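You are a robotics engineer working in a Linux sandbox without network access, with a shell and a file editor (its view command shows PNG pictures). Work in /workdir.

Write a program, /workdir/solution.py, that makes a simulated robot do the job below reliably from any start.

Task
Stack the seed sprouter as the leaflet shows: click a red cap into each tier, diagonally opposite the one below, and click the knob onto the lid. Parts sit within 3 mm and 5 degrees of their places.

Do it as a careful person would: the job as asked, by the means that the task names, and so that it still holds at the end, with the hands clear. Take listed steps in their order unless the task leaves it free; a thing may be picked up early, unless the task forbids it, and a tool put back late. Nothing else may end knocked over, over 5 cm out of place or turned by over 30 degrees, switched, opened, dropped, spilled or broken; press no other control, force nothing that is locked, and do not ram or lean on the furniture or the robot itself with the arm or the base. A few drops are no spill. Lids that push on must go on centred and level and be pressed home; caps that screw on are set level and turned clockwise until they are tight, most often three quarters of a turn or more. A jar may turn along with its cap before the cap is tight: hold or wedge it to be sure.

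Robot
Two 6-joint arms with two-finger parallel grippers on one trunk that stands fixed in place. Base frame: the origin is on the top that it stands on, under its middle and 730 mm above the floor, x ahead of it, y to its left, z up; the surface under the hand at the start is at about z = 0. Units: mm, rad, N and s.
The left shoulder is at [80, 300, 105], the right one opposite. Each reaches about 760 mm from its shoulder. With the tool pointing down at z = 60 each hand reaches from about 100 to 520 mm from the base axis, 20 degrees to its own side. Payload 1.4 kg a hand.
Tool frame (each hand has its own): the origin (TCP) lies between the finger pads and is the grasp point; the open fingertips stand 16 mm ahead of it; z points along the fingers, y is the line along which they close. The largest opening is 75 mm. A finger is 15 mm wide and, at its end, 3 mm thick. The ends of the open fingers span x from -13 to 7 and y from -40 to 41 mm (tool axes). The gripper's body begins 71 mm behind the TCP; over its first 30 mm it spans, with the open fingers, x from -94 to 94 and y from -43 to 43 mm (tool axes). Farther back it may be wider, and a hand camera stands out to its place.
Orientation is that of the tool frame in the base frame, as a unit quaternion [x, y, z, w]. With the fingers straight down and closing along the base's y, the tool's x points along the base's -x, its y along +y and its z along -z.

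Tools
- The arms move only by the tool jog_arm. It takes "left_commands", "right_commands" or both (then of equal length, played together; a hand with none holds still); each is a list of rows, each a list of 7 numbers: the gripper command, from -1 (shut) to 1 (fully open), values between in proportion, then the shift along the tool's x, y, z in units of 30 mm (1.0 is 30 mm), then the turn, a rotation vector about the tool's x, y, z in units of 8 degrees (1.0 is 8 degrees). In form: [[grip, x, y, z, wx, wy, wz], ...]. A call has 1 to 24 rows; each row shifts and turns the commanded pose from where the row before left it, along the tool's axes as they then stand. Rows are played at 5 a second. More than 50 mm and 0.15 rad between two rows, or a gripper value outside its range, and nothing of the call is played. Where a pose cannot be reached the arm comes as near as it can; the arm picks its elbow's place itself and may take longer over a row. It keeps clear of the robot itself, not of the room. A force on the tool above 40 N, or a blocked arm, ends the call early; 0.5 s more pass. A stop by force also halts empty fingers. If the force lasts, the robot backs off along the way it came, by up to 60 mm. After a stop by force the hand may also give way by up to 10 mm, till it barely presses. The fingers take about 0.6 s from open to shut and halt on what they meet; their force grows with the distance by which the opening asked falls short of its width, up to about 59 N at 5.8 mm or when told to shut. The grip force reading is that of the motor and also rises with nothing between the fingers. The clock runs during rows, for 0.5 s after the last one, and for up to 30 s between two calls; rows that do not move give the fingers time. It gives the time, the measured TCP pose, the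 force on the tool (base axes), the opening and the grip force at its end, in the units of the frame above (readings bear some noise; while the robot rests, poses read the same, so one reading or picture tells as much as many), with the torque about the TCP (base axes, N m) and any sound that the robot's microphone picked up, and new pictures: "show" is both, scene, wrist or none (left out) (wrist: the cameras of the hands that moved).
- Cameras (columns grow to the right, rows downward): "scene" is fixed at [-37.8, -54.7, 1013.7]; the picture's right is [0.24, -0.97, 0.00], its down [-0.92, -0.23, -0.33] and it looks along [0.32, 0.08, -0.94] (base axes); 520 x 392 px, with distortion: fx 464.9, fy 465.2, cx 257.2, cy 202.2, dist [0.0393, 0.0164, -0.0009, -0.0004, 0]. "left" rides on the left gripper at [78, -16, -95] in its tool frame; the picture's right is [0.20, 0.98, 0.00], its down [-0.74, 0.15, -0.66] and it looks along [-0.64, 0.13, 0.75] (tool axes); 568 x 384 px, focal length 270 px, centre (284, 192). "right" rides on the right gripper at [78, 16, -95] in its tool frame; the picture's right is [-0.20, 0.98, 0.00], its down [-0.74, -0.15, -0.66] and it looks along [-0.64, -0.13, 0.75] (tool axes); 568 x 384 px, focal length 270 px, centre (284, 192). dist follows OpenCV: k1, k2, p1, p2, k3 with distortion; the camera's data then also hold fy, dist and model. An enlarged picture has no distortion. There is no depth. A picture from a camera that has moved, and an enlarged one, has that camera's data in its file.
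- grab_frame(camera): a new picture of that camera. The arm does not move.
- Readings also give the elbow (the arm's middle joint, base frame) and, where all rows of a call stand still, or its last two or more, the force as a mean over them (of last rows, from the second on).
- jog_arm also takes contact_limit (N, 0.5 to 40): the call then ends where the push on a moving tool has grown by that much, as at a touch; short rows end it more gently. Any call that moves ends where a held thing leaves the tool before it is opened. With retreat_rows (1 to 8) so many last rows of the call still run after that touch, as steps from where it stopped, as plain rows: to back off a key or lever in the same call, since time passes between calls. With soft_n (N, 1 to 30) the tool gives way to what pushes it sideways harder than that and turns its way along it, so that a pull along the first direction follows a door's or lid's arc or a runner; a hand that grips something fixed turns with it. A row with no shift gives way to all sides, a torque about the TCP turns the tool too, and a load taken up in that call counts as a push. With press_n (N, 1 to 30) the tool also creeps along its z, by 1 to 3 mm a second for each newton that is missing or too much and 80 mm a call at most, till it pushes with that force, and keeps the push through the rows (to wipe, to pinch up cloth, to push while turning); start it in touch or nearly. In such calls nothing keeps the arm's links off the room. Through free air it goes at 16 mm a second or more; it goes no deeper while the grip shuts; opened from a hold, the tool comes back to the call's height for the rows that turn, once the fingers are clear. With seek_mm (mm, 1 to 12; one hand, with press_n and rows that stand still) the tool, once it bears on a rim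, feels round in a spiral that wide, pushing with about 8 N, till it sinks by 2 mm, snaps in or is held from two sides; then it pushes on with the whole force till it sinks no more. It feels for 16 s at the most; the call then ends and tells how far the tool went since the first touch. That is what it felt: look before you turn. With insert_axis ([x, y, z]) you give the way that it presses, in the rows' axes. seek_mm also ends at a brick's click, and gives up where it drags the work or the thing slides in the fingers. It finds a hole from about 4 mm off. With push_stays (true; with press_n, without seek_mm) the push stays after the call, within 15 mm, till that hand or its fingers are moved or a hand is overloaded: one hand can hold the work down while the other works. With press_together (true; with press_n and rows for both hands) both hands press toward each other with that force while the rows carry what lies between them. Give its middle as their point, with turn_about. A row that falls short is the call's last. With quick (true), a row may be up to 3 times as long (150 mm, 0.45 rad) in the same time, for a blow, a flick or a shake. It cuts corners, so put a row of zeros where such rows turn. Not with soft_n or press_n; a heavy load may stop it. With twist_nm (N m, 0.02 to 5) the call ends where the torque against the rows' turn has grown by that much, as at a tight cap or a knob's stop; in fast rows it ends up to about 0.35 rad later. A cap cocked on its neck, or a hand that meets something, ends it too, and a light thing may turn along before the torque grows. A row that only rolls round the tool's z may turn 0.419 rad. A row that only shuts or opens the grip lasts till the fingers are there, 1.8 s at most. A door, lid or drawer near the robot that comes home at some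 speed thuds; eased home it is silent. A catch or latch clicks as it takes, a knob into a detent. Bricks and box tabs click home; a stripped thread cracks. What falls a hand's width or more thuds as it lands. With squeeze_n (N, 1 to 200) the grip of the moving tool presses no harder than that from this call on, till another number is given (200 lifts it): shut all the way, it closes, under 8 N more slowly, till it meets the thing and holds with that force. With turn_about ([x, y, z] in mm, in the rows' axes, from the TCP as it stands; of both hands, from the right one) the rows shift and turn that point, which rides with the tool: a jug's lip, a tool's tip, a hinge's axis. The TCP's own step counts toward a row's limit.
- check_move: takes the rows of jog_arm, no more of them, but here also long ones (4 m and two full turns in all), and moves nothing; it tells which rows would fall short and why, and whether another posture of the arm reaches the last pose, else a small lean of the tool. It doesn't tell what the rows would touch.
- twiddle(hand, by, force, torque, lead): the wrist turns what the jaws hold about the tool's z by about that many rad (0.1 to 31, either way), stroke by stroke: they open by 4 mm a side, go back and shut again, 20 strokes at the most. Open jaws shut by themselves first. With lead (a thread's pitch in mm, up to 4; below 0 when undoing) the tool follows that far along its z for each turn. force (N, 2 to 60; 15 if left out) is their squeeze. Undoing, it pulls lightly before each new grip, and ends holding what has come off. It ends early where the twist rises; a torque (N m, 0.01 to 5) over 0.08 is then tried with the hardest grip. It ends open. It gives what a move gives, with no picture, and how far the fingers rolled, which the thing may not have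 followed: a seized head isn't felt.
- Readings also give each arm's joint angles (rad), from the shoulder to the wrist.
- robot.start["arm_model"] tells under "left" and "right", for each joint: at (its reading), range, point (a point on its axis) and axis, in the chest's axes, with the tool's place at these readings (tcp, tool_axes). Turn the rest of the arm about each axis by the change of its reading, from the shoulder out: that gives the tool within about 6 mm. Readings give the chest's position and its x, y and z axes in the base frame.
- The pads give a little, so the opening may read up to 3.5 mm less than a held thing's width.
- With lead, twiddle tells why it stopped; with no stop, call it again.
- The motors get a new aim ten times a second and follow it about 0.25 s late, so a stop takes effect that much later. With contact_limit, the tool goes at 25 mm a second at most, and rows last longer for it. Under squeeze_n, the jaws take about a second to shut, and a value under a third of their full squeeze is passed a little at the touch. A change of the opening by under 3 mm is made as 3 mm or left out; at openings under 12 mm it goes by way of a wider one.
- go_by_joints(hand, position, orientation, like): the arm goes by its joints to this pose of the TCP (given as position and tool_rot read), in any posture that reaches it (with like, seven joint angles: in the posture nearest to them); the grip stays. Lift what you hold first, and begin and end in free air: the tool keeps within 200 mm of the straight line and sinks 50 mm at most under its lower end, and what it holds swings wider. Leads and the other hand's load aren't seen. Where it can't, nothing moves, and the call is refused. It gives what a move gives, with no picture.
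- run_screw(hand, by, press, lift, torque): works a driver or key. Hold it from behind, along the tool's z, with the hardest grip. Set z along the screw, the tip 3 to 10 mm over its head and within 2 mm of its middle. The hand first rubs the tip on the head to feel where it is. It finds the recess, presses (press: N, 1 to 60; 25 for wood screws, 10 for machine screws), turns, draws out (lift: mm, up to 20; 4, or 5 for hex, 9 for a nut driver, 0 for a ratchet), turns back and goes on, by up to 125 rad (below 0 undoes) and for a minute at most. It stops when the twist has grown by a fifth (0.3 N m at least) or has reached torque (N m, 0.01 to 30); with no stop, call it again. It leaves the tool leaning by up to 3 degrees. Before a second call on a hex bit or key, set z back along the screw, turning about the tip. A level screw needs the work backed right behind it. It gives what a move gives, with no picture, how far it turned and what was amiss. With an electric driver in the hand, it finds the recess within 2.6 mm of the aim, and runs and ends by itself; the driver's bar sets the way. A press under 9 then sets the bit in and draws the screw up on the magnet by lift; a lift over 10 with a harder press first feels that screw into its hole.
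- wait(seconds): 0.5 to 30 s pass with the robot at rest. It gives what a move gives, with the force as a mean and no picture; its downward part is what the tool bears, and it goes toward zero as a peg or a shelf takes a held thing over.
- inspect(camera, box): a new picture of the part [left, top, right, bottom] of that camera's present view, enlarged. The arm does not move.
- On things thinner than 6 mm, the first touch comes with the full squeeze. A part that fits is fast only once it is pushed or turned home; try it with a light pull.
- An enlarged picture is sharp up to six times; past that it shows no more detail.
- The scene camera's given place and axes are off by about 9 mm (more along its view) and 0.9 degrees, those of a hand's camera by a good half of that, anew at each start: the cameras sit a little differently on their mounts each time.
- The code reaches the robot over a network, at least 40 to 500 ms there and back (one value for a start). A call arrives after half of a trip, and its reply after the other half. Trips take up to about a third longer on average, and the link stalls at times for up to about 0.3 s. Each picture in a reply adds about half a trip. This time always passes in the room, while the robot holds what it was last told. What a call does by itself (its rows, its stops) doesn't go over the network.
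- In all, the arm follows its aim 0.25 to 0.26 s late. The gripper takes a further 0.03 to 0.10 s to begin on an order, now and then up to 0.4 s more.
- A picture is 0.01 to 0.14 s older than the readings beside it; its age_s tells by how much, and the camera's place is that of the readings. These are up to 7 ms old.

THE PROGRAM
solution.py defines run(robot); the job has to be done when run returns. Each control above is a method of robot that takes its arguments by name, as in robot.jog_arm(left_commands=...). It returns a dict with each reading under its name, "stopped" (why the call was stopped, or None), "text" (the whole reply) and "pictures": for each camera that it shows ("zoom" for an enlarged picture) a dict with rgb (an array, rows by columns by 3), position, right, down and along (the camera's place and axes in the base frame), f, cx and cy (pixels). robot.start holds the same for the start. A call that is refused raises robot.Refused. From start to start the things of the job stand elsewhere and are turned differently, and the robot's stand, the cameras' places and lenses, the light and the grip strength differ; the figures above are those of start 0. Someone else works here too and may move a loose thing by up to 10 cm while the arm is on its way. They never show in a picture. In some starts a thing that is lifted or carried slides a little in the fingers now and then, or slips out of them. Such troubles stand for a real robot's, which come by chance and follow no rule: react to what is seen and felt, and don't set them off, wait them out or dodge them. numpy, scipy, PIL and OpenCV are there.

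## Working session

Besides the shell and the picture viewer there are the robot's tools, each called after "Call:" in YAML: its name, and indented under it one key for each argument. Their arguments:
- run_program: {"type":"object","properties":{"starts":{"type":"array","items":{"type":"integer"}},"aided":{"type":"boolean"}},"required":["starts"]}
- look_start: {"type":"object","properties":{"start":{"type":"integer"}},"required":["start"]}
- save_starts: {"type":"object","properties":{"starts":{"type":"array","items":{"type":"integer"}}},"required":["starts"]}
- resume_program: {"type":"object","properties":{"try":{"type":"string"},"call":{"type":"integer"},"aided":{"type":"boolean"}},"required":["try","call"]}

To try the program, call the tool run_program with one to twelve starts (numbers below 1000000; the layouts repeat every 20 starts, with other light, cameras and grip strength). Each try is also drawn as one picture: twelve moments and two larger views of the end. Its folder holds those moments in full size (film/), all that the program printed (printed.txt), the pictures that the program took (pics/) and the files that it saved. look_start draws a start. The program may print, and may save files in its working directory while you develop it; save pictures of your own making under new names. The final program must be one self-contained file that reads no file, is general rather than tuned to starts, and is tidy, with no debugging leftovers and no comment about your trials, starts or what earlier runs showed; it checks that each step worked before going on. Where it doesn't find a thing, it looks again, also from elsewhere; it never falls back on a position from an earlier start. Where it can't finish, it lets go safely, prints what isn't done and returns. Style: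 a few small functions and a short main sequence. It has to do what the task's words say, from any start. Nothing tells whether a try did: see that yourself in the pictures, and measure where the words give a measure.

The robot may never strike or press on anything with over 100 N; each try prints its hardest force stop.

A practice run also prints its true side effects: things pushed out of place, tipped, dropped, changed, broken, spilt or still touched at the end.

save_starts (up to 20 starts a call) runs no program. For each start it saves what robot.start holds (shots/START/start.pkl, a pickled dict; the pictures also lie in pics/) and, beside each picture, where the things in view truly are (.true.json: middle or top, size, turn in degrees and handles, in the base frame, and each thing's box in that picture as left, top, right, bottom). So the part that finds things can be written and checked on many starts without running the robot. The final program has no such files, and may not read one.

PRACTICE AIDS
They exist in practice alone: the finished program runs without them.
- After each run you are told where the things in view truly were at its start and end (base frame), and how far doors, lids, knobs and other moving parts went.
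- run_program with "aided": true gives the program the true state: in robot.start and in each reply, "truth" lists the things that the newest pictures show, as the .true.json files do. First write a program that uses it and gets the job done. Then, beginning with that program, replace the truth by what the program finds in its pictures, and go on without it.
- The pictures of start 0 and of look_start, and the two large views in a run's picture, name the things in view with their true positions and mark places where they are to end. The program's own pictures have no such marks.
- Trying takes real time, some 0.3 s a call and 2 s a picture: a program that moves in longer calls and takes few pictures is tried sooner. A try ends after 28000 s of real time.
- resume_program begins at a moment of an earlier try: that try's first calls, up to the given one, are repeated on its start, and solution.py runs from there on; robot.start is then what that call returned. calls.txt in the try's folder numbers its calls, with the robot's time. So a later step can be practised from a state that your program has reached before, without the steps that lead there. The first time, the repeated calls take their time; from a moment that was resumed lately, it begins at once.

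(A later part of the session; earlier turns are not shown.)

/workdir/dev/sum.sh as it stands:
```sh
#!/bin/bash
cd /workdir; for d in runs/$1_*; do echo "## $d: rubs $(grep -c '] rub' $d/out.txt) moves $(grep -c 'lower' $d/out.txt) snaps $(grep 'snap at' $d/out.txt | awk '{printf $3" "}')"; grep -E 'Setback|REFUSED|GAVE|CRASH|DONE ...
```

Call:
run_program:
  starts: [118,121,122,123,124,125,126,129,130,131,132,133]
  aided: true

```text
start 118: the program ran to its end; ended at 1399 s after 767 calls; force stops 0; side effects: none; picture: runs/049_start118/film.png
truly, at the start (base frame, mm): sprouter base middle [298.0, -275.0, 25.0], turned -36.0 degrees; sprouting tier middle [208.0, 81.0, 32.0], turned -94.0 degrees; sprouting tier middle [354.0, 13.0, 32.0], turned 165.0 degrees; sprouting tier middle [221.0, -525.0, 32.0], turned -86.0 degrees; sprouter lid middle [380.0, -621.0, 22.0], turned 83.0 degrees; siphon cap middle [159.0, 234.0, 19.0], turned 82.0 degrees; siphon cap middle [410.0, 112.0, 19.0], turned 99.0 degrees; siphon cap middle [109.0, -528.0, 9.0], turned -30.0 degrees; sprouter knob middle [354.0, -508.0, 24.0], turned 6.0 degrees; leaflet middle [560.0, -200.0, 133.0], turned -90.0 degrees; sprouter tray board middle [288.0, 123.0, 5.0], turned -94.0 degrees; sprouter lid board middle [301.0, -568.0, 5.0], turned -86.0 degrees
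truly, at the end (base frame, mm): sprouter base middle [295.0, -273.0, 25.0], turned -35.0 degrees; sprouting tier middle [293.0, -273.0, 139.0], turned 55.0 degrees; sprouting tier middle [294.0, -273.0, 65.0], turned 55.0 degrees; sprouting tier middle [294.0, -273.0, 102.0], turned -125.0 degrees; sprouter lid middle [293.0, -273.0, 166.0], turned 55.0 degrees; siphon cap middle [287.0, -234.0, 58.0], turned 41.0 degrees; sprouter knob middle [293.0, -273.0, 179.0], turned -30.0 degrees; sprouter lid board middle [301.0, -568.0, 5.0], turned -86.0 degrees
DONE

start 121: the program ran to its end; ended at 1516 s after 800 calls; force stops 0; side effects: none; picture: runs/049_start121/film.png
truly, at the start (base frame, mm): sprouter base middle [304.0, -58.0, 25.0], turned 171.0 degrees; sprouting tier middle [246.0, 120.0, 32.0], turned 144.0 degrees; sprouting tier middle [493.0, 212.0, 32.0], turned -57.0 degrees; sprouting tier middle [267.0, -352.0, 32.0], turned -94.0 degrees; sprouter lid middle [421.0, -362.0, 22.0], turned -94.0 degrees; siphon cap middle [218.0, 313.0, 19.0], turned -12.0 degrees; siphon cap middle [418.0, 351.0, 9.0], turned 141.0 degrees; siphon cap middle [254.0, -515.0, 19.0], turned 121.0 degrees; sprouter knob middle [438.0, -469.0, 24.0], turned 128.0 degrees; sprouter tray board middle [345.0, 200.0, 5.0], turned -90.0 degrees; sprouter lid board middle [341.0, -405.0, 5.0], turned -94.0 degrees; leaflet middle [610.0, -100.0, 133.0], turned -90.0 degrees
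truly, at the end (base frame, mm): sprouter base middle [273.0, -125.0, 25.0], turned 172.0 degrees; sprouting tier middle [272.0, -125.0, 139.0], turned 82.0 degrees; sprouting tier middle [272.0, -124.0, 102.0], turned -98.0 degrees; sprouting tier middle [272.0, -124.0, 65.0], turned 82.0 degrees; sprouter lid middle [272.0, -125.0, 166.0], turned -98.0 degrees; siphon cap middle [248.0, -94.0, 132.0], turned -50.0 degrees; sprouter knob middle [272.0, -125.0, 179.0], turned -119.0 degrees; sprouter lid board middle [341.0, -405.0, 5.0], turned -94.0 degrees; sprouter tray board middle [345.0, 200.0, 5.0], turned -90.0 degrees
DONE

start 122: the program ran to its end; ended at 1385 s after 773 calls; force stops 0; side effects: none; picture: runs/049_start122/film.png
truly, at the start (base frame, mm): sprouter base middle [245.0, -25.0, 25.0], turned 151.0 degrees; sprouting tier middle [268.0, 252.0, 32.0], turned -90.0 degrees; sprouting tier middle [422.0, 252.0, 32.0], turned -90.0 degrees; sprouting tier middle [270.0, -266.0, 32.0], turned -90.0 degrees; sprouter lid middle [485.0, -312.0, 22.0], turned -103.0 degrees; siphon cap middle [172.0, 329.0, 9.0], turned 55.0 degrees; siphon cap middle [428.0, 379.0, 19.0], turned -54.0 degrees; siphon cap middle [179.0, -381.0, 9.0], turned 111.0 degrees; sprouter knob middle [327.0, -433.0, 24.0], turned 63.0 degrees; sprouter tray board middle [345.0, 300.0, 5.0], turned -90.0 degrees; sprouter lid board middle [347.0, -314.0, 5.0], turned -90.0 degrees; leaflet middle [610.0, 0.0, 133.0], turned -90.0 degrees
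truly, at the end (base frame, mm): sprouter base middle [239.0, -28.0, 25.0], turned 151.0 degrees; sprouting tier middle [240.0, -27.0, 139.0], turned -119.0 degrees; sprouting tier middle [239.0, -28.0, 65.0], turned -119.0 degrees; sprouting tier middle [240.0, -28.0, 102.0], turned 61.0 degrees; sprouter lid middle [239.0, -27.0, 166.0], turned -29.0 degrees; siphon cap middle [250.0, -66.0, 58.0], turned 115.0 degrees; siphon cap middle [228.0, 10.0, 95.0], turned -108.0 degrees; sprouter knob middle [239.0, -27.0, 179.0], turned -130.0 degrees; sprouter lid board middle [347.0, -314.0, 5.0], turned -90.0 degrees; sprouter tray board middle [345.0, 300.0, 5.0], turned -90.0 degrees
DONE

start 123: the program ran to its end; ended at 1274 s after 854 calls; force stops 0; side effects: none; picture: runs/049_start123/film.png
truly, at the start (base frame, mm): sprouter base middle [324.0, -239.0, 25.0], turned -55.0 degrees; sprouting tier middle [259.0, 36.0, 32.0], turned -80.0 degrees; sprouting tier middle [467.0, 149.0, 32.0], turned -12.0 degrees; sprouting tier middle [256.0, -460.0, 32.0], turned 74.0 degrees; sprouter lid middle [442.0, -550.0, 22.0], turned 19.0 degrees; siphon cap middle [160.0, 196.0, 9.0], turned 30.0 degrees; siphon cap middle [362.0, -34.0, 9.0], turned 178.0 degrees; siphon cap middle [178.0, -562.0, 9.0], turned -32.0 degrees; sprouter knob middle [320.0, -570.0, 24.0], turned -90.0 degrees; sprouter tray board middle [345.0, 100.0, 5.0], turned -90.0 degrees; sprouter lid board middle [345.0, -500.0, 5.0], turned -90.0 degrees
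truly, at the end (base frame, mm): sprouter base middle [317.0, -240.0, 25.0], turned -55.0 degrees; sprouting tier middle [316.0, -240.0, 102.0], turned -145.0 degrees; sprouting tier middle [316.0, -240.0, 139.0], turned 35.0 degrees; sprouting tier middle [317.0, -240.0, 65.0], turned 35.0 degrees; sprouter lid middle [316.0, -239.0, 166.0], turned 35.0 degrees; siphon cap middle [323.0, -201.0, 132.0], turned -139.0 degrees; siphon cap middle [324.0, -201.0, 58.0], turned -82.0 degrees; sprouter knob middle [316.0, -239.0, 179.0], turned 51.0 degrees; sprouter lid board middle [345.0, -500.0, 5.0], turned -90.0 degrees
DONE

start 124: the program ran to its end; ended at 1667 s after 881 calls; force stops 0; side effects: none; picture: runs/049_start124/film.png
truly, at the start (base frame, mm): sprouter base middle [281.0, -151.0, 25.0], turned -52.0 degrees; sprouting tier middle [215.0, 96.0, 32.0], turned -90.0 degrees; sprouting tier middle [397.0, 181.0, 32.0], turned -22.0 degrees; sprouting tier middle [101.0, -539.0, 28.0], turned 95.0 degrees; sprouter lid middle [303.0, -456.0, 22.0], turned 96.0 degrees; siphon cap middle [144.0, 200.0, 19.0], turned -136.0 degrees; siphon cap middle [281.0, 184.0, 19.0], turned -70.0 degrees; siphon cap middle [214.0, -531.0, 19.0], turned 158.0 degrees; sprouter knob middle [258.0, -570.0, 14.0], turned -167.0 degrees; leaflet middle [560.0, -150.0, 133.0], turned -90.0 degrees; sprouter tray board middle [292.0, 145.0, 5.0], turned -90.0 degrees; sprouter lid board middle [283.0, -432.0, 5.0], turned -82.0 degrees
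truly, at the end (base frame, mm): sprouter base middle [278.0, -153.0, 25.0], turned -52.0 degrees; sprouting tier middle [278.0, -154.0, 65.0], turned 38.0 degrees; sprouting tier middle [277.0, -153.0, 139.0], turned 38.0 degrees; sprouting tier middle [277.0, -153.0, 102.0], turned -142.0 degrees; sprouter lid middle [277.0, -153.0, 166.0], turned 128.0 degrees; sprouter knob middle [277.0, -153.0, 179.0], turned -174.0 degrees; sprouter lid board middle [283.0, -432.0, 5.0], turned -82.0 degrees
DONE

start 125: the program ran to its end; ended at 1352 s after 877 calls; force stops 0; side effects: none; picture: runs/049_start125/film.png
truly, at the start (base frame, mm): sprouter base middle [276.0, -36.0, 25.0], turned 15.0 degrees; sprouting tier middle [268.0, 252.0, 32.0], turned -90.0 degrees; sprouting tier middle [446.0, 291.0, 32.0], turned 176.0 degrees; sprouting tier middle [268.0, -252.0, 32.0], turned -90.0 degrees; sprouter lid middle [472.0, -330.0, 22.0], turned 32.0 degrees; siphon cap middle [162.0, 389.0, 9.0], turned 72.0 degrees; siphon cap middle [379.0, 402.0, 19.0], turned -71.0 degrees; siphon cap middle [155.0, -349.0, 9.0], turned 78.0 degrees; sprouter knob middle [341.0, -392.0, 24.0], turned -124.0 degrees; sprouter tray board middle [345.0, 300.0, 5.0], turned -90.0 degrees; sprouter lid board middle [345.0, -300.0, 5.0], turned -90.0 degrees; leaflet middle [612.0, -14.0, 133.0], turned -90.0 degrees
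truly, at the end (base frame, mm): sprouter base middle [270.0, -36.0, 25.0], turned 16.0 degrees; sprouting tier middle [269.0, -37.0, 139.0], turned 106.0 degrees; sprouting tier middle [269.0, -35.0, 65.0], turned 106.0 degrees; sprouting tier middle [269.0, -36.0, 102.0], turned -74.0 degrees; sprouter lid middle [269.0, -37.0, 166.0], turned 106.0 degrees; siphon cap middle [235.0, -16.0, 58.0], turned 25.0 degrees; sprouter knob middle [269.0, -37.0, 179.0], turned -44.0 degrees; sprouter lid board middle [345.0, -300.0, 5.0], turned -90.0 degrees; sprouter tray board middle [345.0, 300.0, 5.0], turned -90.0 degrees
DONE

start 126: the program ran to its end; ended at 1366 s after 767 calls; force stops 0; side effects: none; picture: runs/049_start126/film.png
truly, at the start (base frame, mm): sprouter base middle [346.0, -162.0, 25.0], turned 108.0 degrees; sprouting tier middle [268.0, 152.0, 32.0], turned -90.0 degrees; sprouting tier middle [444.0, 210.0, 32.0], turned 88.0 degrees; sprouting tier middle [261.0, -402.0, 32.0], turned -93.0 degrees; sprouter lid middle [407.0, -325.0, 22.0], turned 94.0 degrees; siphon cap middle [174.0, 234.0, 9.0], turned -48.0 degrees; siphon cap middle [353.0, 235.0, 19.0], turned -177.0 degrees; siphon cap middle [280.0, -514.0, 19.0], turned 161.0 degrees; sprouter knob middle [410.0, -514.0, 24.0], turned 167.0 degrees; sprouter tray board middle [345.0, 200.0, 5.0], turned -90.0 degrees; sprouter lid board middle [345.0, -400.0, 5.0], turned -90.0 degrees; leaflet middle [610.0, -100.0, 133.0], turned -90.0 degrees
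truly, at the end (base frame, mm): sprouter base middle [343.0, -164.0, 25.0], turned 109.0 degrees; sprouting tier middle [342.0, -163.0, 102.0], turned -161.0 degrees; sprouting tier middle [342.0, -163.0, 139.0], turned 19.0 degrees; sprouting tier middle [343.0, -163.0, 65.0], turned 19.0 degrees; sprouter lid middle [343.0, -163.0, 166.0], turned 109.0 degrees; siphon cap middle [325.0, -199.0, 95.0], turned 119.0 degrees; sprouter knob middle [343.0, -163.0, 179.0], turned -64.0 degrees; sprouter lid board middle [345.0, -400.0, 5.0], turned -90.0 degrees; sprouter tray board middle [346.0, 200.0, 5.0], turned -90.0 degrees
DONE

start 129: the program ran to its end; ended at 3622 s after 1930 calls; force stops 0; side effects: none; picture: runs/049_start129/film.png
truly, at the start (base frame, mm): sprouter base middle [288.0, -172.0, 25.0], turned -9.0 degrees; sprouting tier middle [255.0, 79.0, 32.0], turned 20.0 degrees; sprouting tier middle [418.0, 225.0, 32.0], turned 175.0 degrees; sprouting tier middle [276.0, -459.0, 32.0], turned -81.0 degrees; sprouter lid middle [422.0, -402.0, 22.0], turned -90.0 degrees; siphon cap middle [199.0, 224.0, 19.0], turned -20.0 degrees; siphon cap middle [308.0, 262.0, 19.0], turned 171.0 degrees; siphon cap middle [174.0, -501.0, 9.0], turned 12.0 degrees; sprouter knob middle [414.0, -535.0, 24.0], turned -57.0 degrees; sprouter tray board middle [342.0, 159.0, 5.0], turned -91.0 degrees; sprouter lid board middle [345.0, -450.0, 5.0], turned -90.0 degrees; leaflet middle [610.0, -150.0, 133.0], turned -90.0 degrees
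truly, at the end (base frame, mm): sprouter base middle [287.0, -172.0, 25.0], turned -8.0 degrees; sprouting tier middle [285.0, -173.0, 102.0], turned -98.0 degrees; sprouting tier middle [285.0, -172.0, 139.0], turned 82.0 degrees; sprouting tier middle [286.0, -172.0, 65.0], turned 82.0 degrees; sprouter lid middle [422.0, -402.0, 22.0], turned -90.0 degrees; siphon cap middle [262.0, -140.0, 58.0], turned 97.0 degrees; siphon cap middle [309.0, -204.0, 95.0], turned -3.0 degrees; sprouter knob middle [414.0, -535.0, 24.0], turned -57.0 degrees; sprouter lid board middle [345.0, -450.0, 5.0], turned -90.0 degrees
truly, parts that move: larder carton left bottom flap turns from 90 (shut) to 0 (open) degrees: 0 at the start, 0 to 0 on the way, 0 at the end; larder carton front bottom flap turns from 90 (shut) to 0 (open) degrees: 0 at the start, 0 to 0 on the way, 0 at the end; larder carton back bottom flap turns from 90 (shut) to 0 (open) degrees: 0 at the start, 0 to 0 on the way, 0 at the end
GAVE UP 6 cap

start 130: the program ran to its end; ended at 1144 s after 755 calls; force stops 0; side effects: none; picture: runs/049_start130/film.png
truly, at the start (base frame, mm): sprouter base middle [230.0, -228.0, 25.0], turned 12.0 degrees; sprouting tier middle [256.0, 31.0, 32.0], turned -92.0 degrees; sprouting tier middle [410.0, 26.0, 32.0], turned -92.0 degrees; sprouting tier middle [246.0, -470.0, 32.0], turned -93.0 degrees; sprouter lid middle [400.0, -478.0, 22.0], turned -93.0 degrees; siphon cap middle [204.0, 161.0, 19.0], turned -19.0 degrees; siphon cap middle [386.0, 148.0, 19.0], turned -90.0 degrees; siphon cap middle [154.0, -555.0, 9.0], turned -121.0 degrees; sprouter knob middle [322.0, -589.0, 24.0], turned -116.0 degrees; leaflet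 middle [610.0, -200.0, 133.0], turned -90.0 degrees; sprouter tray board middle [334.0, 76.0, 5.0], turned -92.0 degrees; sprouter lid board middle [321.0, -522.0, 5.0], turned -93.0 degrees
truly, at the end (base frame, mm): sprouter base middle [273.0, -312.0, 25.0], turned 14.0 degrees; sprouting tier middle [273.0, -313.0, 65.0], turned 14.0 degrees; sprouting tier middle [272.0, -313.0, 102.0], turned -166.0 degrees; sprouting tier middle [272.0, -313.0, 139.0], turned 14.0 degrees; sprouter lid middle [272.0, -312.0, 166.0], turned -76.0 degrees; siphon cap middle [252.0, -346.0, 95.0], turned 1.0 degrees; siphon cap middle [293.0, -279.0, 58.0], turned -79.0 degrees; sprouter knob middle [272.0, -312.0, 179.0], turned -160.0 degrees; sprouter lid board middle [321.0, -522.0, 5.0], turned -93.0 degrees
DONE

start 131: the program ran to its end; ended at 1392 s after 722 calls; force stops 0; side effects: none; picture: runs/049_start131/film.png
truly, at the start (base frame, mm): sprouter base middle [270.0, -176.0, 25.0], turned -41.0 degrees; sprouting tier middle [168.0, 52.0, 32.0], turned -90.0 degrees; sprouting tier middle [374.0, 94.0, 32.0], turned -180.0 degrees; sprouting tier middle [168.0, -452.0, 32.0], turned -90.0 degrees; sprouter lid middle [336.0, -505.0, 22.0], turned -85.0 degrees; siphon cap middle [114.0, 164.0, 19.0], turned -136.0 degrees; siphon cap middle [310.0, 0.0, 19.0], turned 113.0 degrees; siphon cap middle [133.0, -601.0, 19.0], turned 139.0 degrees; sprouter knob middle [220.0, -632.0, 14.0], turned 114.0 degrees; leaflet middle [510.0, -200.0, 133.0], turned -90.0 degrees; sprouter tray board middle [245.0, 100.0, 5.0], turned -90.0 degrees; sprouter lid board middle [245.0, -500.0, 5.0], turned -90.0 degrees
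truly, at the end (base frame, mm): sprouter base middle [266.0, -174.0, 25.0], turned -41.0 degrees; sprouting tier middle [266.0, -174.0, 65.0], turned 50.0 degrees; sprouting tier middle [265.0, -174.0, 102.0], turned -131.0 degrees; sprouting tier middle [265.0, -175.0, 139.0], turned 50.0 degrees; sprouter lid middle [265.0, -174.0, 166.0], turned -40.0 degrees; sprouter knob middle [265.0, -174.0, 179.0], turned 147.0 degrees; sprouter lid board middle [245.0, -500.0, 5.0], turned -90.0 degrees
DONE

start 132: the program ran to its end; ended at 1871 s after 1000 calls; force stops 0; side effects: none; picture: runs/049_start132/film.png
truly, at the start (base frame, mm): sprouter base middle [245.0, -27.0, 25.0], turned -36.0 degrees; sprouting tier middle [249.0, 255.0, 32.0], turned 13.0 degrees; sprouting tier middle [421.0, 354.0, 32.0], turned -13.0 degrees; sprouting tier middle [256.0, -363.0, 32.0], turned 2.0 degrees; sprouter lid middle [418.0, -227.0, 22.0], turned -2.0 degrees; siphon cap middle [245.0, 443.0, 9.0], turned 172.0 degrees; siphon cap middle [428.0, 239.0, 19.0], turned 30.0 degrees; siphon cap middle [149.0, -331.0, 9.0], turned -58.0 degrees; sprouter knob middle [392.0, -374.0, 24.0], turned -155.0 degrees; sprouter tray board middle [345.0, 300.0, 5.0], turned -90.0 degrees; sprouter lid board middle [331.0, -294.0, 5.0], turned -88.0 degrees; leaflet middle [610.0, 0.0, 133.0], turned -90.0 degrees
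truly, at the end (base frame, mm): sprouter base middle [242.0, -29.0, 25.0], turned -37.0 degrees; sprouting tier middle [242.0, -31.0, 139.0], turned 53.0 degrees; sprouting tier middle [242.0, -30.0, 102.0], turned -127.0 degrees; sprouting tier middle [242.0, -30.0, 65.0], turned 53.0 degrees; sprouter lid middle [242.0, -30.0, 166.0], turned -37.0 degrees; siphon cap middle [247.0, -69.0, 95.0], turned -145.0 degrees; sprouter knob middle [242.0, -30.0, 179.0], turned 5.0 degrees; sprouter tray board middle [345.0, 300.0, 5.0], turned -90.0 degrees; sprouter lid board middle [331.0, -294.0, 5.0], turned -88.0 degrees
DONE

start 133: the program ran to its end; ended at 1218 s after 766 calls; force stops 0; side effects: none; picture: runs/049_start133/film.png
truly, at the start (base frame, mm): sprouter base middle [286.0, -90.0, 25.0], turned 130.0 degrees; sprouting tier middle [250.0, 184.0, 32.0], turned -94.0 degrees; sprouting tier middle [466.0, 230.0, 32.0], turned 107.0 degrees; sprouting tier middle [266.0, -393.0, 32.0], turned -93.0 degrees; sprouter lid middle [487.0, -462.0, 22.0], turned -145.0 degrees; siphon cap middle [249.0, 290.0, 19.0], turned 71.0 degrees; siphon cap middle [361.0, 324.0, 19.0], turned 97.0 degrees; siphon cap middle [214.0, -516.0, 19.0], turned -80.0 degrees; sprouter knob middle [357.0, -515.0, 24.0], turned 15.0 degrees; sprouter tray board middle [331.0, 226.0, 5.0], turned -94.0 degrees; sprouter lid board middle [341.0, -445.0, 5.0], turned -93.0 degrees; leaflet middle [606.0, -81.0, 133.0], turned -91.0 degrees
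truly, at the end (base frame, mm): sprouter base middle [280.0, -91.0, 25.0], turned 129.0 degrees; sprouting tier middle [280.0, -91.0, 102.0], turned -141.0 degrees; sprouting tier middle [280.0, -91.0, 139.0], turned 39.0 degrees; sprouting tier middle [280.0, -91.0, 65.0], turned 39.0 degrees; sprouter lid middle [280.0, -91.0, 166.0], turned -141.0 degrees; siphon cap middle [284.0, -52.0, 132.0], turned 141.0 degrees; sprouter knob middle [280.0, -91.0, 179.0], turned -5.0 degrees; sprouter lid board middle [341.0, -445.0, 5.0], turned -93.0 degrees; sprouter tray board middle [331.0, 226.0, 5.0], turned -94.0 degrees
DONE
```

```bash
cd /workdir; dev/sum.sh 049 170 9
```

```text
## runs/049_start118: rubs 0 moves 12 snaps 23 23 23 26 
  [call 460 jog_arm says: stopped in row 4 (right hand): the held thing left the tool; the commanded pose is now the measured one ]
Setback: the right arm stopped on its way: stopped in row 4 (right hand): the held thing left the tool; the commanded pose is now the measured one
  [469 #90] examine tier False [235.6  60.6  39.6] lean 0 yaw -111 ([220.0, 77.0, 32.0], -99.0, 0, [10.0, 54.0])
DONE calls 766 cpu 50
END b(0,0,25;0/0) c(-8,39,58;76/0) t(-1,0,65;90/0) t(-1,0,102;270/0) t(-2,0,139;90/0) l(-2,0,166;90/0) k(-2,0,179;5/0)
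## runs/049_start121: rubs 0 moves 12 snaps 17 17 17 17 
  [148 #54] examine base False [313.9 -53.8  25. ] lean 0 yaw 82 ([277.0, -123.0, 25.0], 171.0, 0, [0.0, 50.0])
  [177 #67] examine base False [313.9 -53.8  25. ] lean 0 yaw 82 ([277.0, -123.0, 25.0], 171.0, 0, [0.0, 50.0])
  [call 238 jog_arm says: stopped in row 24 (left hand): the held thing left the tool; the commanded pose is now the measured one ]
Setback: the left arm stopped on its way: stopped in row 24 (left hand): the held thing left the tool; the commanded pose is now the measured one
  [245 #77] examine cap False [297.9 364.9  16. ] lean 0 yaw -77 ([363.0, 362.0, 9.0], -161.0, 90, [-3.0, 21.0])
  [251 #80] examine cap False [393.1 622.6  17. ] lean 0 yaw 0 ([363.0, 362.0, 9.0], -161.0, 90, [-3.0, 21.0])
  [255 #82] examine cap False [420.5 648.4  17. ] lean 0 yaw 0 ([363.0, 362.0, 9.0], -161.0, 90, [-3.0, 21.0])
  [call 274 jog_arm says: stopped in row 14 (left hand): the held thing left the tool; the commanded pose is now the measured one ]
Setback: the left arm stopped on its way: stopped in row 14 (left hand): the held thing left the tool; the commanded pose is now the measured one
## runs/049_start122: rubs 2 moves 13 snaps 20 23 23 14 
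  [149 #52] examine tier False [271.9 251.3  32. ] lean 0 yaw -90 ([258.0, 331.0, 32.0], -90.0, 0, [10.0, 54.0])
  [187 #65] examine tier False [271.9 251.3  32. ] lean 0 yaw -90 ([258.0, 331.0, 32.0], -90.0, 0, [10.0, 54.0])
DONE calls 772 cpu 49
END b(0,0,25;0/0) c(11,-38,58;324/0) t(0,0,65;90/0) c(-11,38,95;101/0) t(1,0,102;270/0) t(1,1,139;90/0) l(0,1,166;180/0) k(0,1,179;79/0)
## runs/049_start123: rubs 2 moves 13 snaps 23 14 14 26 
  [call 260 jog_arm says: stopped in row 4 (right hand): the held thing left the tool; the commanded pose is now the measured one ]
Setback: the right arm stopped on its way: stopped in row 4 (right hand): the held thing left the tool; the commanded pose is now the measured one
  [267 #73] examine cap False [ 305.6 -453.6   16. ] lean 0 yaw 54 ([264.0, -496.0, 21.0], 180.0, 0, [10.0, 32.0])
Setback: the tier has moved
  [call 387 jog_arm says: stopped in row 6 (left hand): the held thing left the tool; the commanded pose is now the measured one ]
Setback: the left arm stopped on its way: stopped in row 6 (left hand): the held thing left the tool; the commanded pose is now the measured one
Setback: the cap has moved
Setback: the cap has moved
Setback: the cap has moved
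## runs/049_start124: rubs 1 moves 12 snaps 17 26 17 23 
  [166 #61] examine cap False [652.7 185.7  16. ] lean 0 yaw 0 ([281.0, 184.0, 19.0], -70.0, 90, [10.0, 28.0])
  [227 #70] examine cap False [652.7 185.7  16. ] lean 0 yaw 0 ([283.0, 185.0, 19.0], 20.0, 90, [8.0, 30.0])
  [233 #73] examine cap False [729.1 139.1 -43.5] lean 52 yaw -5 ([283.0, 185.0, 19.0], 20.0, 90, [8.0, 30.0])
  [237 #75] examine cap False [652.8 439.5  17. ] lean 0 yaw 0 ([283.0, 185.0, 19.0], 20.0, 90, [8.0, 30.0])
  [241 #77] examine cap False [604.6 440.6  17. ] lean 0 yaw 0 ([283.0, 185.0, 19.0], 20.0, 90, [8.0, 30.0])
  [245 #79] examine cap False [623.9 476.8  17. ] lean 0 yaw 0 ([283.0, 185.0, 19.0], 20.0, 90, [8.0, 30.0])
  [249 #81] examine cap False [514.1 514.2  17. ] lean 0 yaw 0 ([283.0, 185.0, 19.0], 20.0, 90, [8.0, 30.0])
  [252 #82] examine cap False [ 644.5 -318.2   17. ] lean 0 yaw 0 ([214.0, -531.0, 19.0], 158.0, 90, [8.0, 30.0])
  [254 #83] examine cap False [735.7 268.6 -47.8] lean 53 yaw 9 ([283.0, 185.0, 19.0], 20.0, 90, [8.0, 30.0])
## runs/049_start125: rubs 3 moves 14 snaps 20 23 23 17 
Setback: the tier does not go into its seat
  [call 645 go_by_joints REFUSED it found no way there; nothing moved ]
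  [call 647 go_by_joints REFUSED it found no way there; nothing moved ]
  [call 649 go_by_joints REFUSED it found no way there; nothing moved ]
  [call 651 go_by_joints REFUSED it found no way there; nothing moved ]
  [call 653 go_by_joints REFUSED it found no way there; nothing moved ]
  [call 655 go_by_joints REFUSED it found no way there; nothing moved ]
  [call 657 go_by_joints REFUSED it found no way there; nothing moved ]
  [call 659 go_by_joints REFUSED it found no way there; nothing moved ]
## runs/049_start126: rubs 1 moves 14 snaps 14 17 20 23 
DONE calls 766 cpu 56
END b(0,0,25;0/0) c(17,37,58;123/0) t(0,1,65;270/0) c(-18,-35,95;10/0) t(-1,1,102;90/0) t(-1,1,139;270/0) l(0,1,166;0/0) k(0,1,179;187/0)
## runs/049_start129: rubs 0 moves 10 snaps 14 17 
Setback: the cap has moved
  [call 596 jog_arm says: heard: thud | stopped in row 19 (right hand): the held thing left the tool; the commanded pose is now the measured one ]
Setback: the right arm stopped on its way: stopped in row 19 (right hand): the held thing left the tool; the commanded pose is now the measured one
  [603 #102] examine cap False [ 363.4 -274.2   16. ] lean 0 yaw -44 ([357.0, -193.0, 9.0], 0.0, 90, [-4.0, 21.0])
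  [618 #109] examine cap False [ 372.7 -188.1    9.5] lean 90 yaw -89 ([357.0, -193.0, 9.0], 0.0, 90, [-4.0, 21.0])
  [630 #115] examine cap False [ 372.4 -189.7    4.4] lean 79 yaw -89 ([357.0, -193.0, 9.0], 0.0, 90, [-4.0, 21.0])
  [659 #128] examine cap False [ 65.8 492.5  17. ] lean 0 yaw 0 ([262.0, -140.0, 58.0], 97.0, 0, [47.0, 69.0])
  [665 #130] examine cap False [488.9 733.1  17. ] lean 0 yaw 0 ([262.0, -140.0, 58.0], 97.0, 0, [47.0, 69.0])
  [669 #132] examine cap False [477.8 686.7  17. ] lean 0 yaw 0 ([262.0, -140.0, 58.0], 97.0, 0, [47.0, 69.0])
## runs/049_start130: rubs 0 moves 13 snaps 26 20 20 20 
  [152 #54] examine base False [ 226.6 -223.3   25. ] lean 0 yaw 14 ([275.0, -313.0, 25.0], 14.0, 0, [0.0, 50.0])
  [183 #67] examine base False [ 226.6 -223.3   25. ] lean 0 yaw 14 ([275.0, -313.0, 25.0], 14.0, 0, [0.0, 50.0])
DONE calls 754 cpu 36
END b(0,0,25;0/0) c(20,33,58;267/0) t(0,-1,65;0/0) c(-21,-34,95;347/0) t(-1,-1,102;180/0) t(-1,-1,139;0/0) l(-1,0,166;270/0) k(-1,0,179;186/0)
## runs/049_start131: rubs 2 moves 12 snaps 17 20 23 26 
DONE calls 721 cpu 46
END b(0,0,25;0/0) t(0,0,65;91/0) t(-1,0,102;270/0) t(-1,-1,139;91/0) l(-1,0,166;1/0) k(-1,0,179;188/0)
## runs/049_start132: rubs 3 moves 17 snaps 14 23 17 20 
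Setback: the tier does not go into its seat
Setback: the tier hangs loose in the fingers
  [call 854 jog_arm says: heard: thud | stopped in row 8 (right hand): the held thing left the tool; the commanded pose is now the measured one ]
Setback: the right arm stopped on its way: stopped in row 8 (right hand): the held thing left the tool; the commanded pose is now the measured one
  [call 878 jog_arm says: stopped in row 4 (right hand): the held thing left the tool; the commanded pose is now the measured one ]
Setback: the right arm stopped on its way: stopped in row 4 (right hand): the held thing left the tool; the commanded pose is now the measured one
DONE calls 999 cpu 77
END b(0,0,25;0/0) t(0,-1,65;90/0) c(5,-40,95;252/0) t(0,-1,102;270/0) t(0,-2,139;90/0) l(0,-1,166;0/0) k(0,-1,179;42/0)
## runs/049_start133: rubs 1 moves 12 snaps 23 20 20 26 
  [call 433 jog_arm says: heard: thud | stopped in row 24 (right hand): the held thing left the tool; the commanded pose is now the measured one ]
Setback: the right arm stopped on its way: stopped in row 24 (right hand): the held thing left the tool; the commanded pose is now the measured one
  [440 #88] examine cap False [ 309.3 -281.2   16. ] lean 0 yaw -3 ([490.0, -257.0, 11.0], -24.0, 0, [0.0, 22.0])
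  [call 650 jog_arm says: stopped in row 8 (right hand): the held thing left the tool; the commanded pose is now the measured one ]
Setback: the right arm stopped on its way: stopped in row 8 (right hand): the held thing left the tool; the commanded pose is now the measured one
DONE calls 765 cpu 41
END b(0,0,25;0/0) t(0,0,65;270/0) t(0,0,102;90/0) c(4,39,132;12/0) t(0,0,139;270/0) l(0,0,166;90/0) k(0,0,179;226/0)
```

```bash
cd /workdir; sed -n '/===== cap 6/,$p' runs/049_start129/out.txt | cut -c1-210 | head -70
```

```text
===== cap 6
PLAN cap right 0.56 lean 5  w 42 from [ 193.8 -500.5   13.1] to [ 260.  -505.    10.8] tilts 41 -43
  [550 #97] confirm cap share 0.95 [ 0.9 -2.4 -0.9  0.3 -1.2  0.2] w 41.6
  [574] lower cap rest 0.4 [2.2 0.9] ([244.0, -503.0, 22.0], -180.0, 4, [10.0, 33.0])
  [583 #99] examine cap True [ 262.5 -502.    22.9] lean 1 yaw 63 ([243.0, -502.0, 21.0], -180.0, 0, [10.0, 32.0])
PLAN cap right 0.69 last  w 42 from [ 262.5 -502.    22.9] to [ 279.2 -137.6  120.4] tilts 25 24
  [586 #100] confirm cap share 0.96 [-1.3  0.  -0.1  0.   0.   0. ] w 41.8
  [call 596 jog_arm says: heard: thud | stopped in row 19 (right hand): the held thing left the tool; the commanded pose is now the measured one ]
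Setback: the right arm stopped on its way: stopped in row 19 (right hand): the held thing left the tool; the commanded pose is now the measured one
  [603 #102] examine cap False [ 363.4 -274.2   16. ] lean 0 yaw -44 ([357.0, -193.0, 9.0], 0.0, 90, [-4.0, 21.0])
  [618 #109] examine cap False [ 372.7 -188.1    9.5] lean 90 yaw -89 ([357.0, -193.0, 9.0], 0.0, 90, [-4.0, 21.0])
  [630 #115] examine cap False [ 372.4 -189.7    4.4] lean 79 yaw -89 ([357.0, -193.0, 9.0], 0.0, 90, [-4.0, 21.0])
  [659 #128] examine cap False [ 65.8 492.5  17. ] lean 0 yaw 0 ([262.0, -140.0, 58.0], 97.0, 0, [47.0, 69.0])
  [665 #130] examine cap False [488.9 733.1  17. ] lean 0 yaw 0 ([262.0, -140.0, 58.0], 97.0, 0, [47.0, 69.0])
  [669 #132] examine cap False [477.8 686.7  17. ] lean 0 yaw 0 ([262.0, -140.0, 58.0], 97.0, 0, [47.0, 69.0])
  [669 #132] examine cap False [642.1 682.6  17. ] lean 0 yaw 0 ([262.0, -140.0, 58.0], 97.0, 0, [47.0, 69.0])
  [669 #132] examine cap False [638.4 645.8  17. ] lean 0 yaw 0 ([262.0, -140.0, 58.0], 97.0, 0, [47.0, 69.0])
  [676 #135] examine cap False [466.4 706.2  17. ] lean 0 yaw 0 ([262.0, -140.0, 58.0], 97.0, 0, [47.0, 69.0])
  [680 #137] examine cap False [568.9 659.3  17. ] lean 0 yaw 0 ([262.0, -140.0, 58.0], 97.0, 0, [47.0, 69.0])
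  [703 #147] examine cap False [221.5 724.7  17. ] lean 0 yaw 0 ([262.0, -140.0, 58.0], 97.0, 0, [47.0, 69.0])
Setback: a cap is not to be found
  [711 #149] examine cap False [ 363.4 -274.2   16. ] lean 0 yaw -44 ([357.0, -193.0, 9.0], 0.0, 90, [-4.0, 21.0])
  [734 #159] examine cap False [623.4 444.   17. ] lean 0 yaw 0 ([262.0, -140.0, 58.0], 97.0, 0, [47.0, 69.0])
  [754 #167] examine cap False [ 372.9 -189.4    6.7] lean 88 yaw -89 ([357.0, -193.0, 9.0], 0.0, 90, [-4.0, 21.0])
  [765 #172] examine cap False [ 50.9 486.7  17. ] lean 0 yaw 0 ([262.0, -140.0, 58.0], 97.0, 0, [47.0, 69.0])
  [770 #174] examine cap False [453.5 722.3  17. ] lean 0 yaw 0 ([262.0, -140.0, 58.0], 97.0, 0, [47.0, 69.0])
  [774 #176] examine cap False [454.9 678.2  17. ] lean 0 yaw 0 ([262.0, -140.0, 58.0], 97.0, 0, [47.0, 69.0])
  [778 #178] examine cap False [494.5 726.6  17. ] lean 0 yaw 0 ([262.0, -140.0, 58.0], 97.0, 0, [47.0, 69.0])
  [782 #180] examine cap False [445.7 620.5  17. ] lean 0 yaw 0 ([262.0, -140.0, 58.0], 97.0, 0, [47.0, 69.0])
  [789 #183] examine cap False [388.7 708.9  17. ] lean 0 yaw 0 ([262.0, -140.0, 58.0], 97.0, 0, [47.0, 69.0])
  [794 #185] examine cap False [547.7 703.8  17. ] lean 0 yaw 0 ([262.0, -140.0, 58.0], 97.0, 0, [47.0, 69.0])
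  [798 #187] examine cap False [538.8 657.5  17. ] lean 0 yaw 0 ([262.0, -140.0, 58.0], 97.0, 0, [47.0, 69.0])
  [802 #189] examine cap False [582.5 627.4  17. ] lean 0 yaw 0 ([262.0, -140.0, 58.0], 97.0, 0, [47.0, 69.0])
  [806 #191] examine cap False [576.9 556.2  17. ] lean 0 yaw 0 ([262.0, -140.0, 58.0], 97.0, 0, [47.0, 69.0])
  [810 #193] examine cap False [550.  537.3  17. ] lean 0 yaw 0 ([262.0, -140.0, 58.0], 97.0, 0, [47.0, 69.0])
  [818 #196] examine cap False [605.  611.4  17. ] lean 0 yaw 0 ([262.0, -140.0, 58.0], 97.0, 0, [47.0, 69.0])
  [818 #196] examine cap False [638.4 603.   17. ] lean 0 yaw 0 ([262.0, -140.0, 58.0], 97.0, 0, [47.0, 69.0])
  [822 #198] examine cap False [620.2 487.3  17. ] lean 0 yaw 0 ([262.0, -140.0, 58.0], 97.0, 0, [47.0, 69.0])
  [826 #200] examine cap False [640.9 473.   17. ] lean 0 yaw 0 ([262.0, -140.0, 58.0], 97.0, 0, [47.0, 69.0])
  [842 #207] examine cap False [ 90.9 453.2  17. ] lean 0 yaw 0 ([262.0, -140.0, 58.0], 97.0, 0, [47.0, 69.0])
  [846 #209] examine cap False [ 93.  477.9  17. ] lean 0 yaw 0 ([262.0, -140.0, 58.0], 97.0, 0, [47.0, 69.0])
  [850 #211] examine cap False [ 67.4 502.4  17. ] lean 0 yaw 0 ([262.0, -140.0, 58.0], 97.0, 0, [47.0, 69.0])
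  [856 #214] examine cap False [593.5 584.1  17. ] lean 0 yaw 0 ([262.0, -140.0, 58.0], 97.0, 0, [47.0, 69.0])
  [863 #217] examine cap False [208.1 741.5  17. ] lean 0 yaw 0 ([262.0, -140.0, 58.0], 97.0, 0, [47.0, 69.0])
  [867 #219] examine cap False [158.2 746.4  17. ] lean 0 yaw 0 ([262.0, -140.0, 58.0], 97.0, 0, [47.0, 69.0])
  [871 #221] examine cap False [154.5 717.7  17. ] lean 0 yaw 0 ([262.0, -140.0, 58.0], 97.0, 0, [47.0, 69.0])
Setback: a cap is not to be found
  [878 #223] examine cap False [ 363.4 -274.2   16. ] lean 0 yaw -44 ([357.0, -193.0, 9.0], 0.0, 90, [-4.0, 21.0])
  [904 #234] examine cap False [571.3 439.8  17. ] lean 0 yaw 0 ([262.0, -140.0, 58.0], 97.0, 0, [47.0, 69.0])
  [922 #241] examine cap False [ 44.5 483.4  17. ] lean 0 yaw 0 ([262.0, -140.0, 58.0], 97.0, 0, [47.0, 69.0])
  [927 #243] examine cap False [432.  721.7  17. ] lean 0 yaw 0 ([262.0, -140.0, 58.0], 97.0, 0, [47.0, 69.0])
  [931 #245] examine cap False [473.6 722.7  17. ] lean 0 yaw 0 ([262.0, -140.0, 58.0], 97.0, 0, [47.0, 69.0])
  [935 #247] examine cap False [446.9 675.4  17. ] lean 0 yaw 0 ([262.0, -140.0, 58.0], 97.0, 0, [47.0, 69.0])
  [945 #250] examine cap False [542.8 708.2  17. ] lean 0 yaw 0 ([262.0, -140.0, 58.0], 97.0, 0, [47.0, 69.0])
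  [945 #250] examine cap False [573.2 697.9  17. ] lean 0 yaw 0 ([262.0, -140.0, 58.0], 97.0, 0, [47.0, 69.0])
  [949 #252] examine cap False [540.7 654.1  17. ] lean 0 yaw 0 ([262.0, -140.0, 58.0], 97.0, 0, [47.0, 69.0])
  [953 #254] examine cap False [570.7 646.5  17. ] lean 0 yaw 0 ([262.0, -140.0, 58.0], 97.0, 0, [47.0, 69.0])
  [962 #257] examine cap False [601.  653.5  17. ] lean 0 yaw 0 ([262.0, -140.0, 58.0], 97.0, 0, [47.0, 69.0])
  [966 #259] examine cap False [576.5 607.9  17. ] lean 0 yaw 0 ([262.0, -140.0, 58.0], 97.0, 0, [47.0, 69.0])
  [970 #261] examine cap False [609.8 600.   17. ] lean 0 yaw 0 ([262.0, -140.0, 58.0], 97.0, 0, [47.0, 69.0])
  [974 #263] examine cap False [615.2 544.8  17. ] lean 0 yaw 0 ([262.0, -140.0, 58.0], 97.0, 0, [47.0, 69.0])
  [978 #265] examine cap False [596.3 487.3  17. ] lean 0 yaw 0 ([262.0, -140.0, 58.0], 97.0, 0, [47.0, 69.0])
  [986 #268] examine cap False [569.3 540.8  17. ] lean 0 yaw 0 ([262.0, -140.0, 58.0], 97.0, 0, [47.0, 69.0])
  [990 #270] examine cap False [596.9 536.3  17. ] lean 0 yaw 0 ([262.0, -140.0, 58.0], 97.0, 0, [47.0, 69.0])
  [1004 #276] examine cap False [154.1 485.9  17. ] lean 0 yaw 0 ([262.0, -140.0, 58.0], 97.0, 0, [47.0, 69.0])
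  [1006 #277] examine cap False [638.6 642.6  17. ] lean 0 yaw 0 ([262.0, -140.0, 58.0], 97.0, 0, [47.0, 69.0])
  [1017 #282] examine cap False [162.3 581.9 -50.1] lean 60 yaw -64 ([262.0, -140.0, 58.0], 97.0, 0, [47.0, 69.0])
  [1021 #284] examine cap False [108.6 480.5  17. ] lean 0 yaw 0 ([262.0, -140.0, 58.0], 97.0, 0, [47.0, 69.0])
  [1027 #287] examine cap False [191.6 746.7  17. ] lean 0 yaw 0 ([262.0, -140.0, 58.0], 97.0, 0, [47.0, 69.0])
  [1031 #289] examine cap False [147.5 751.8  17. ] lean 0 yaw 0 ([262.0, -140.0, 58.0], 97.0, 0, [47.0, 69.0])
```

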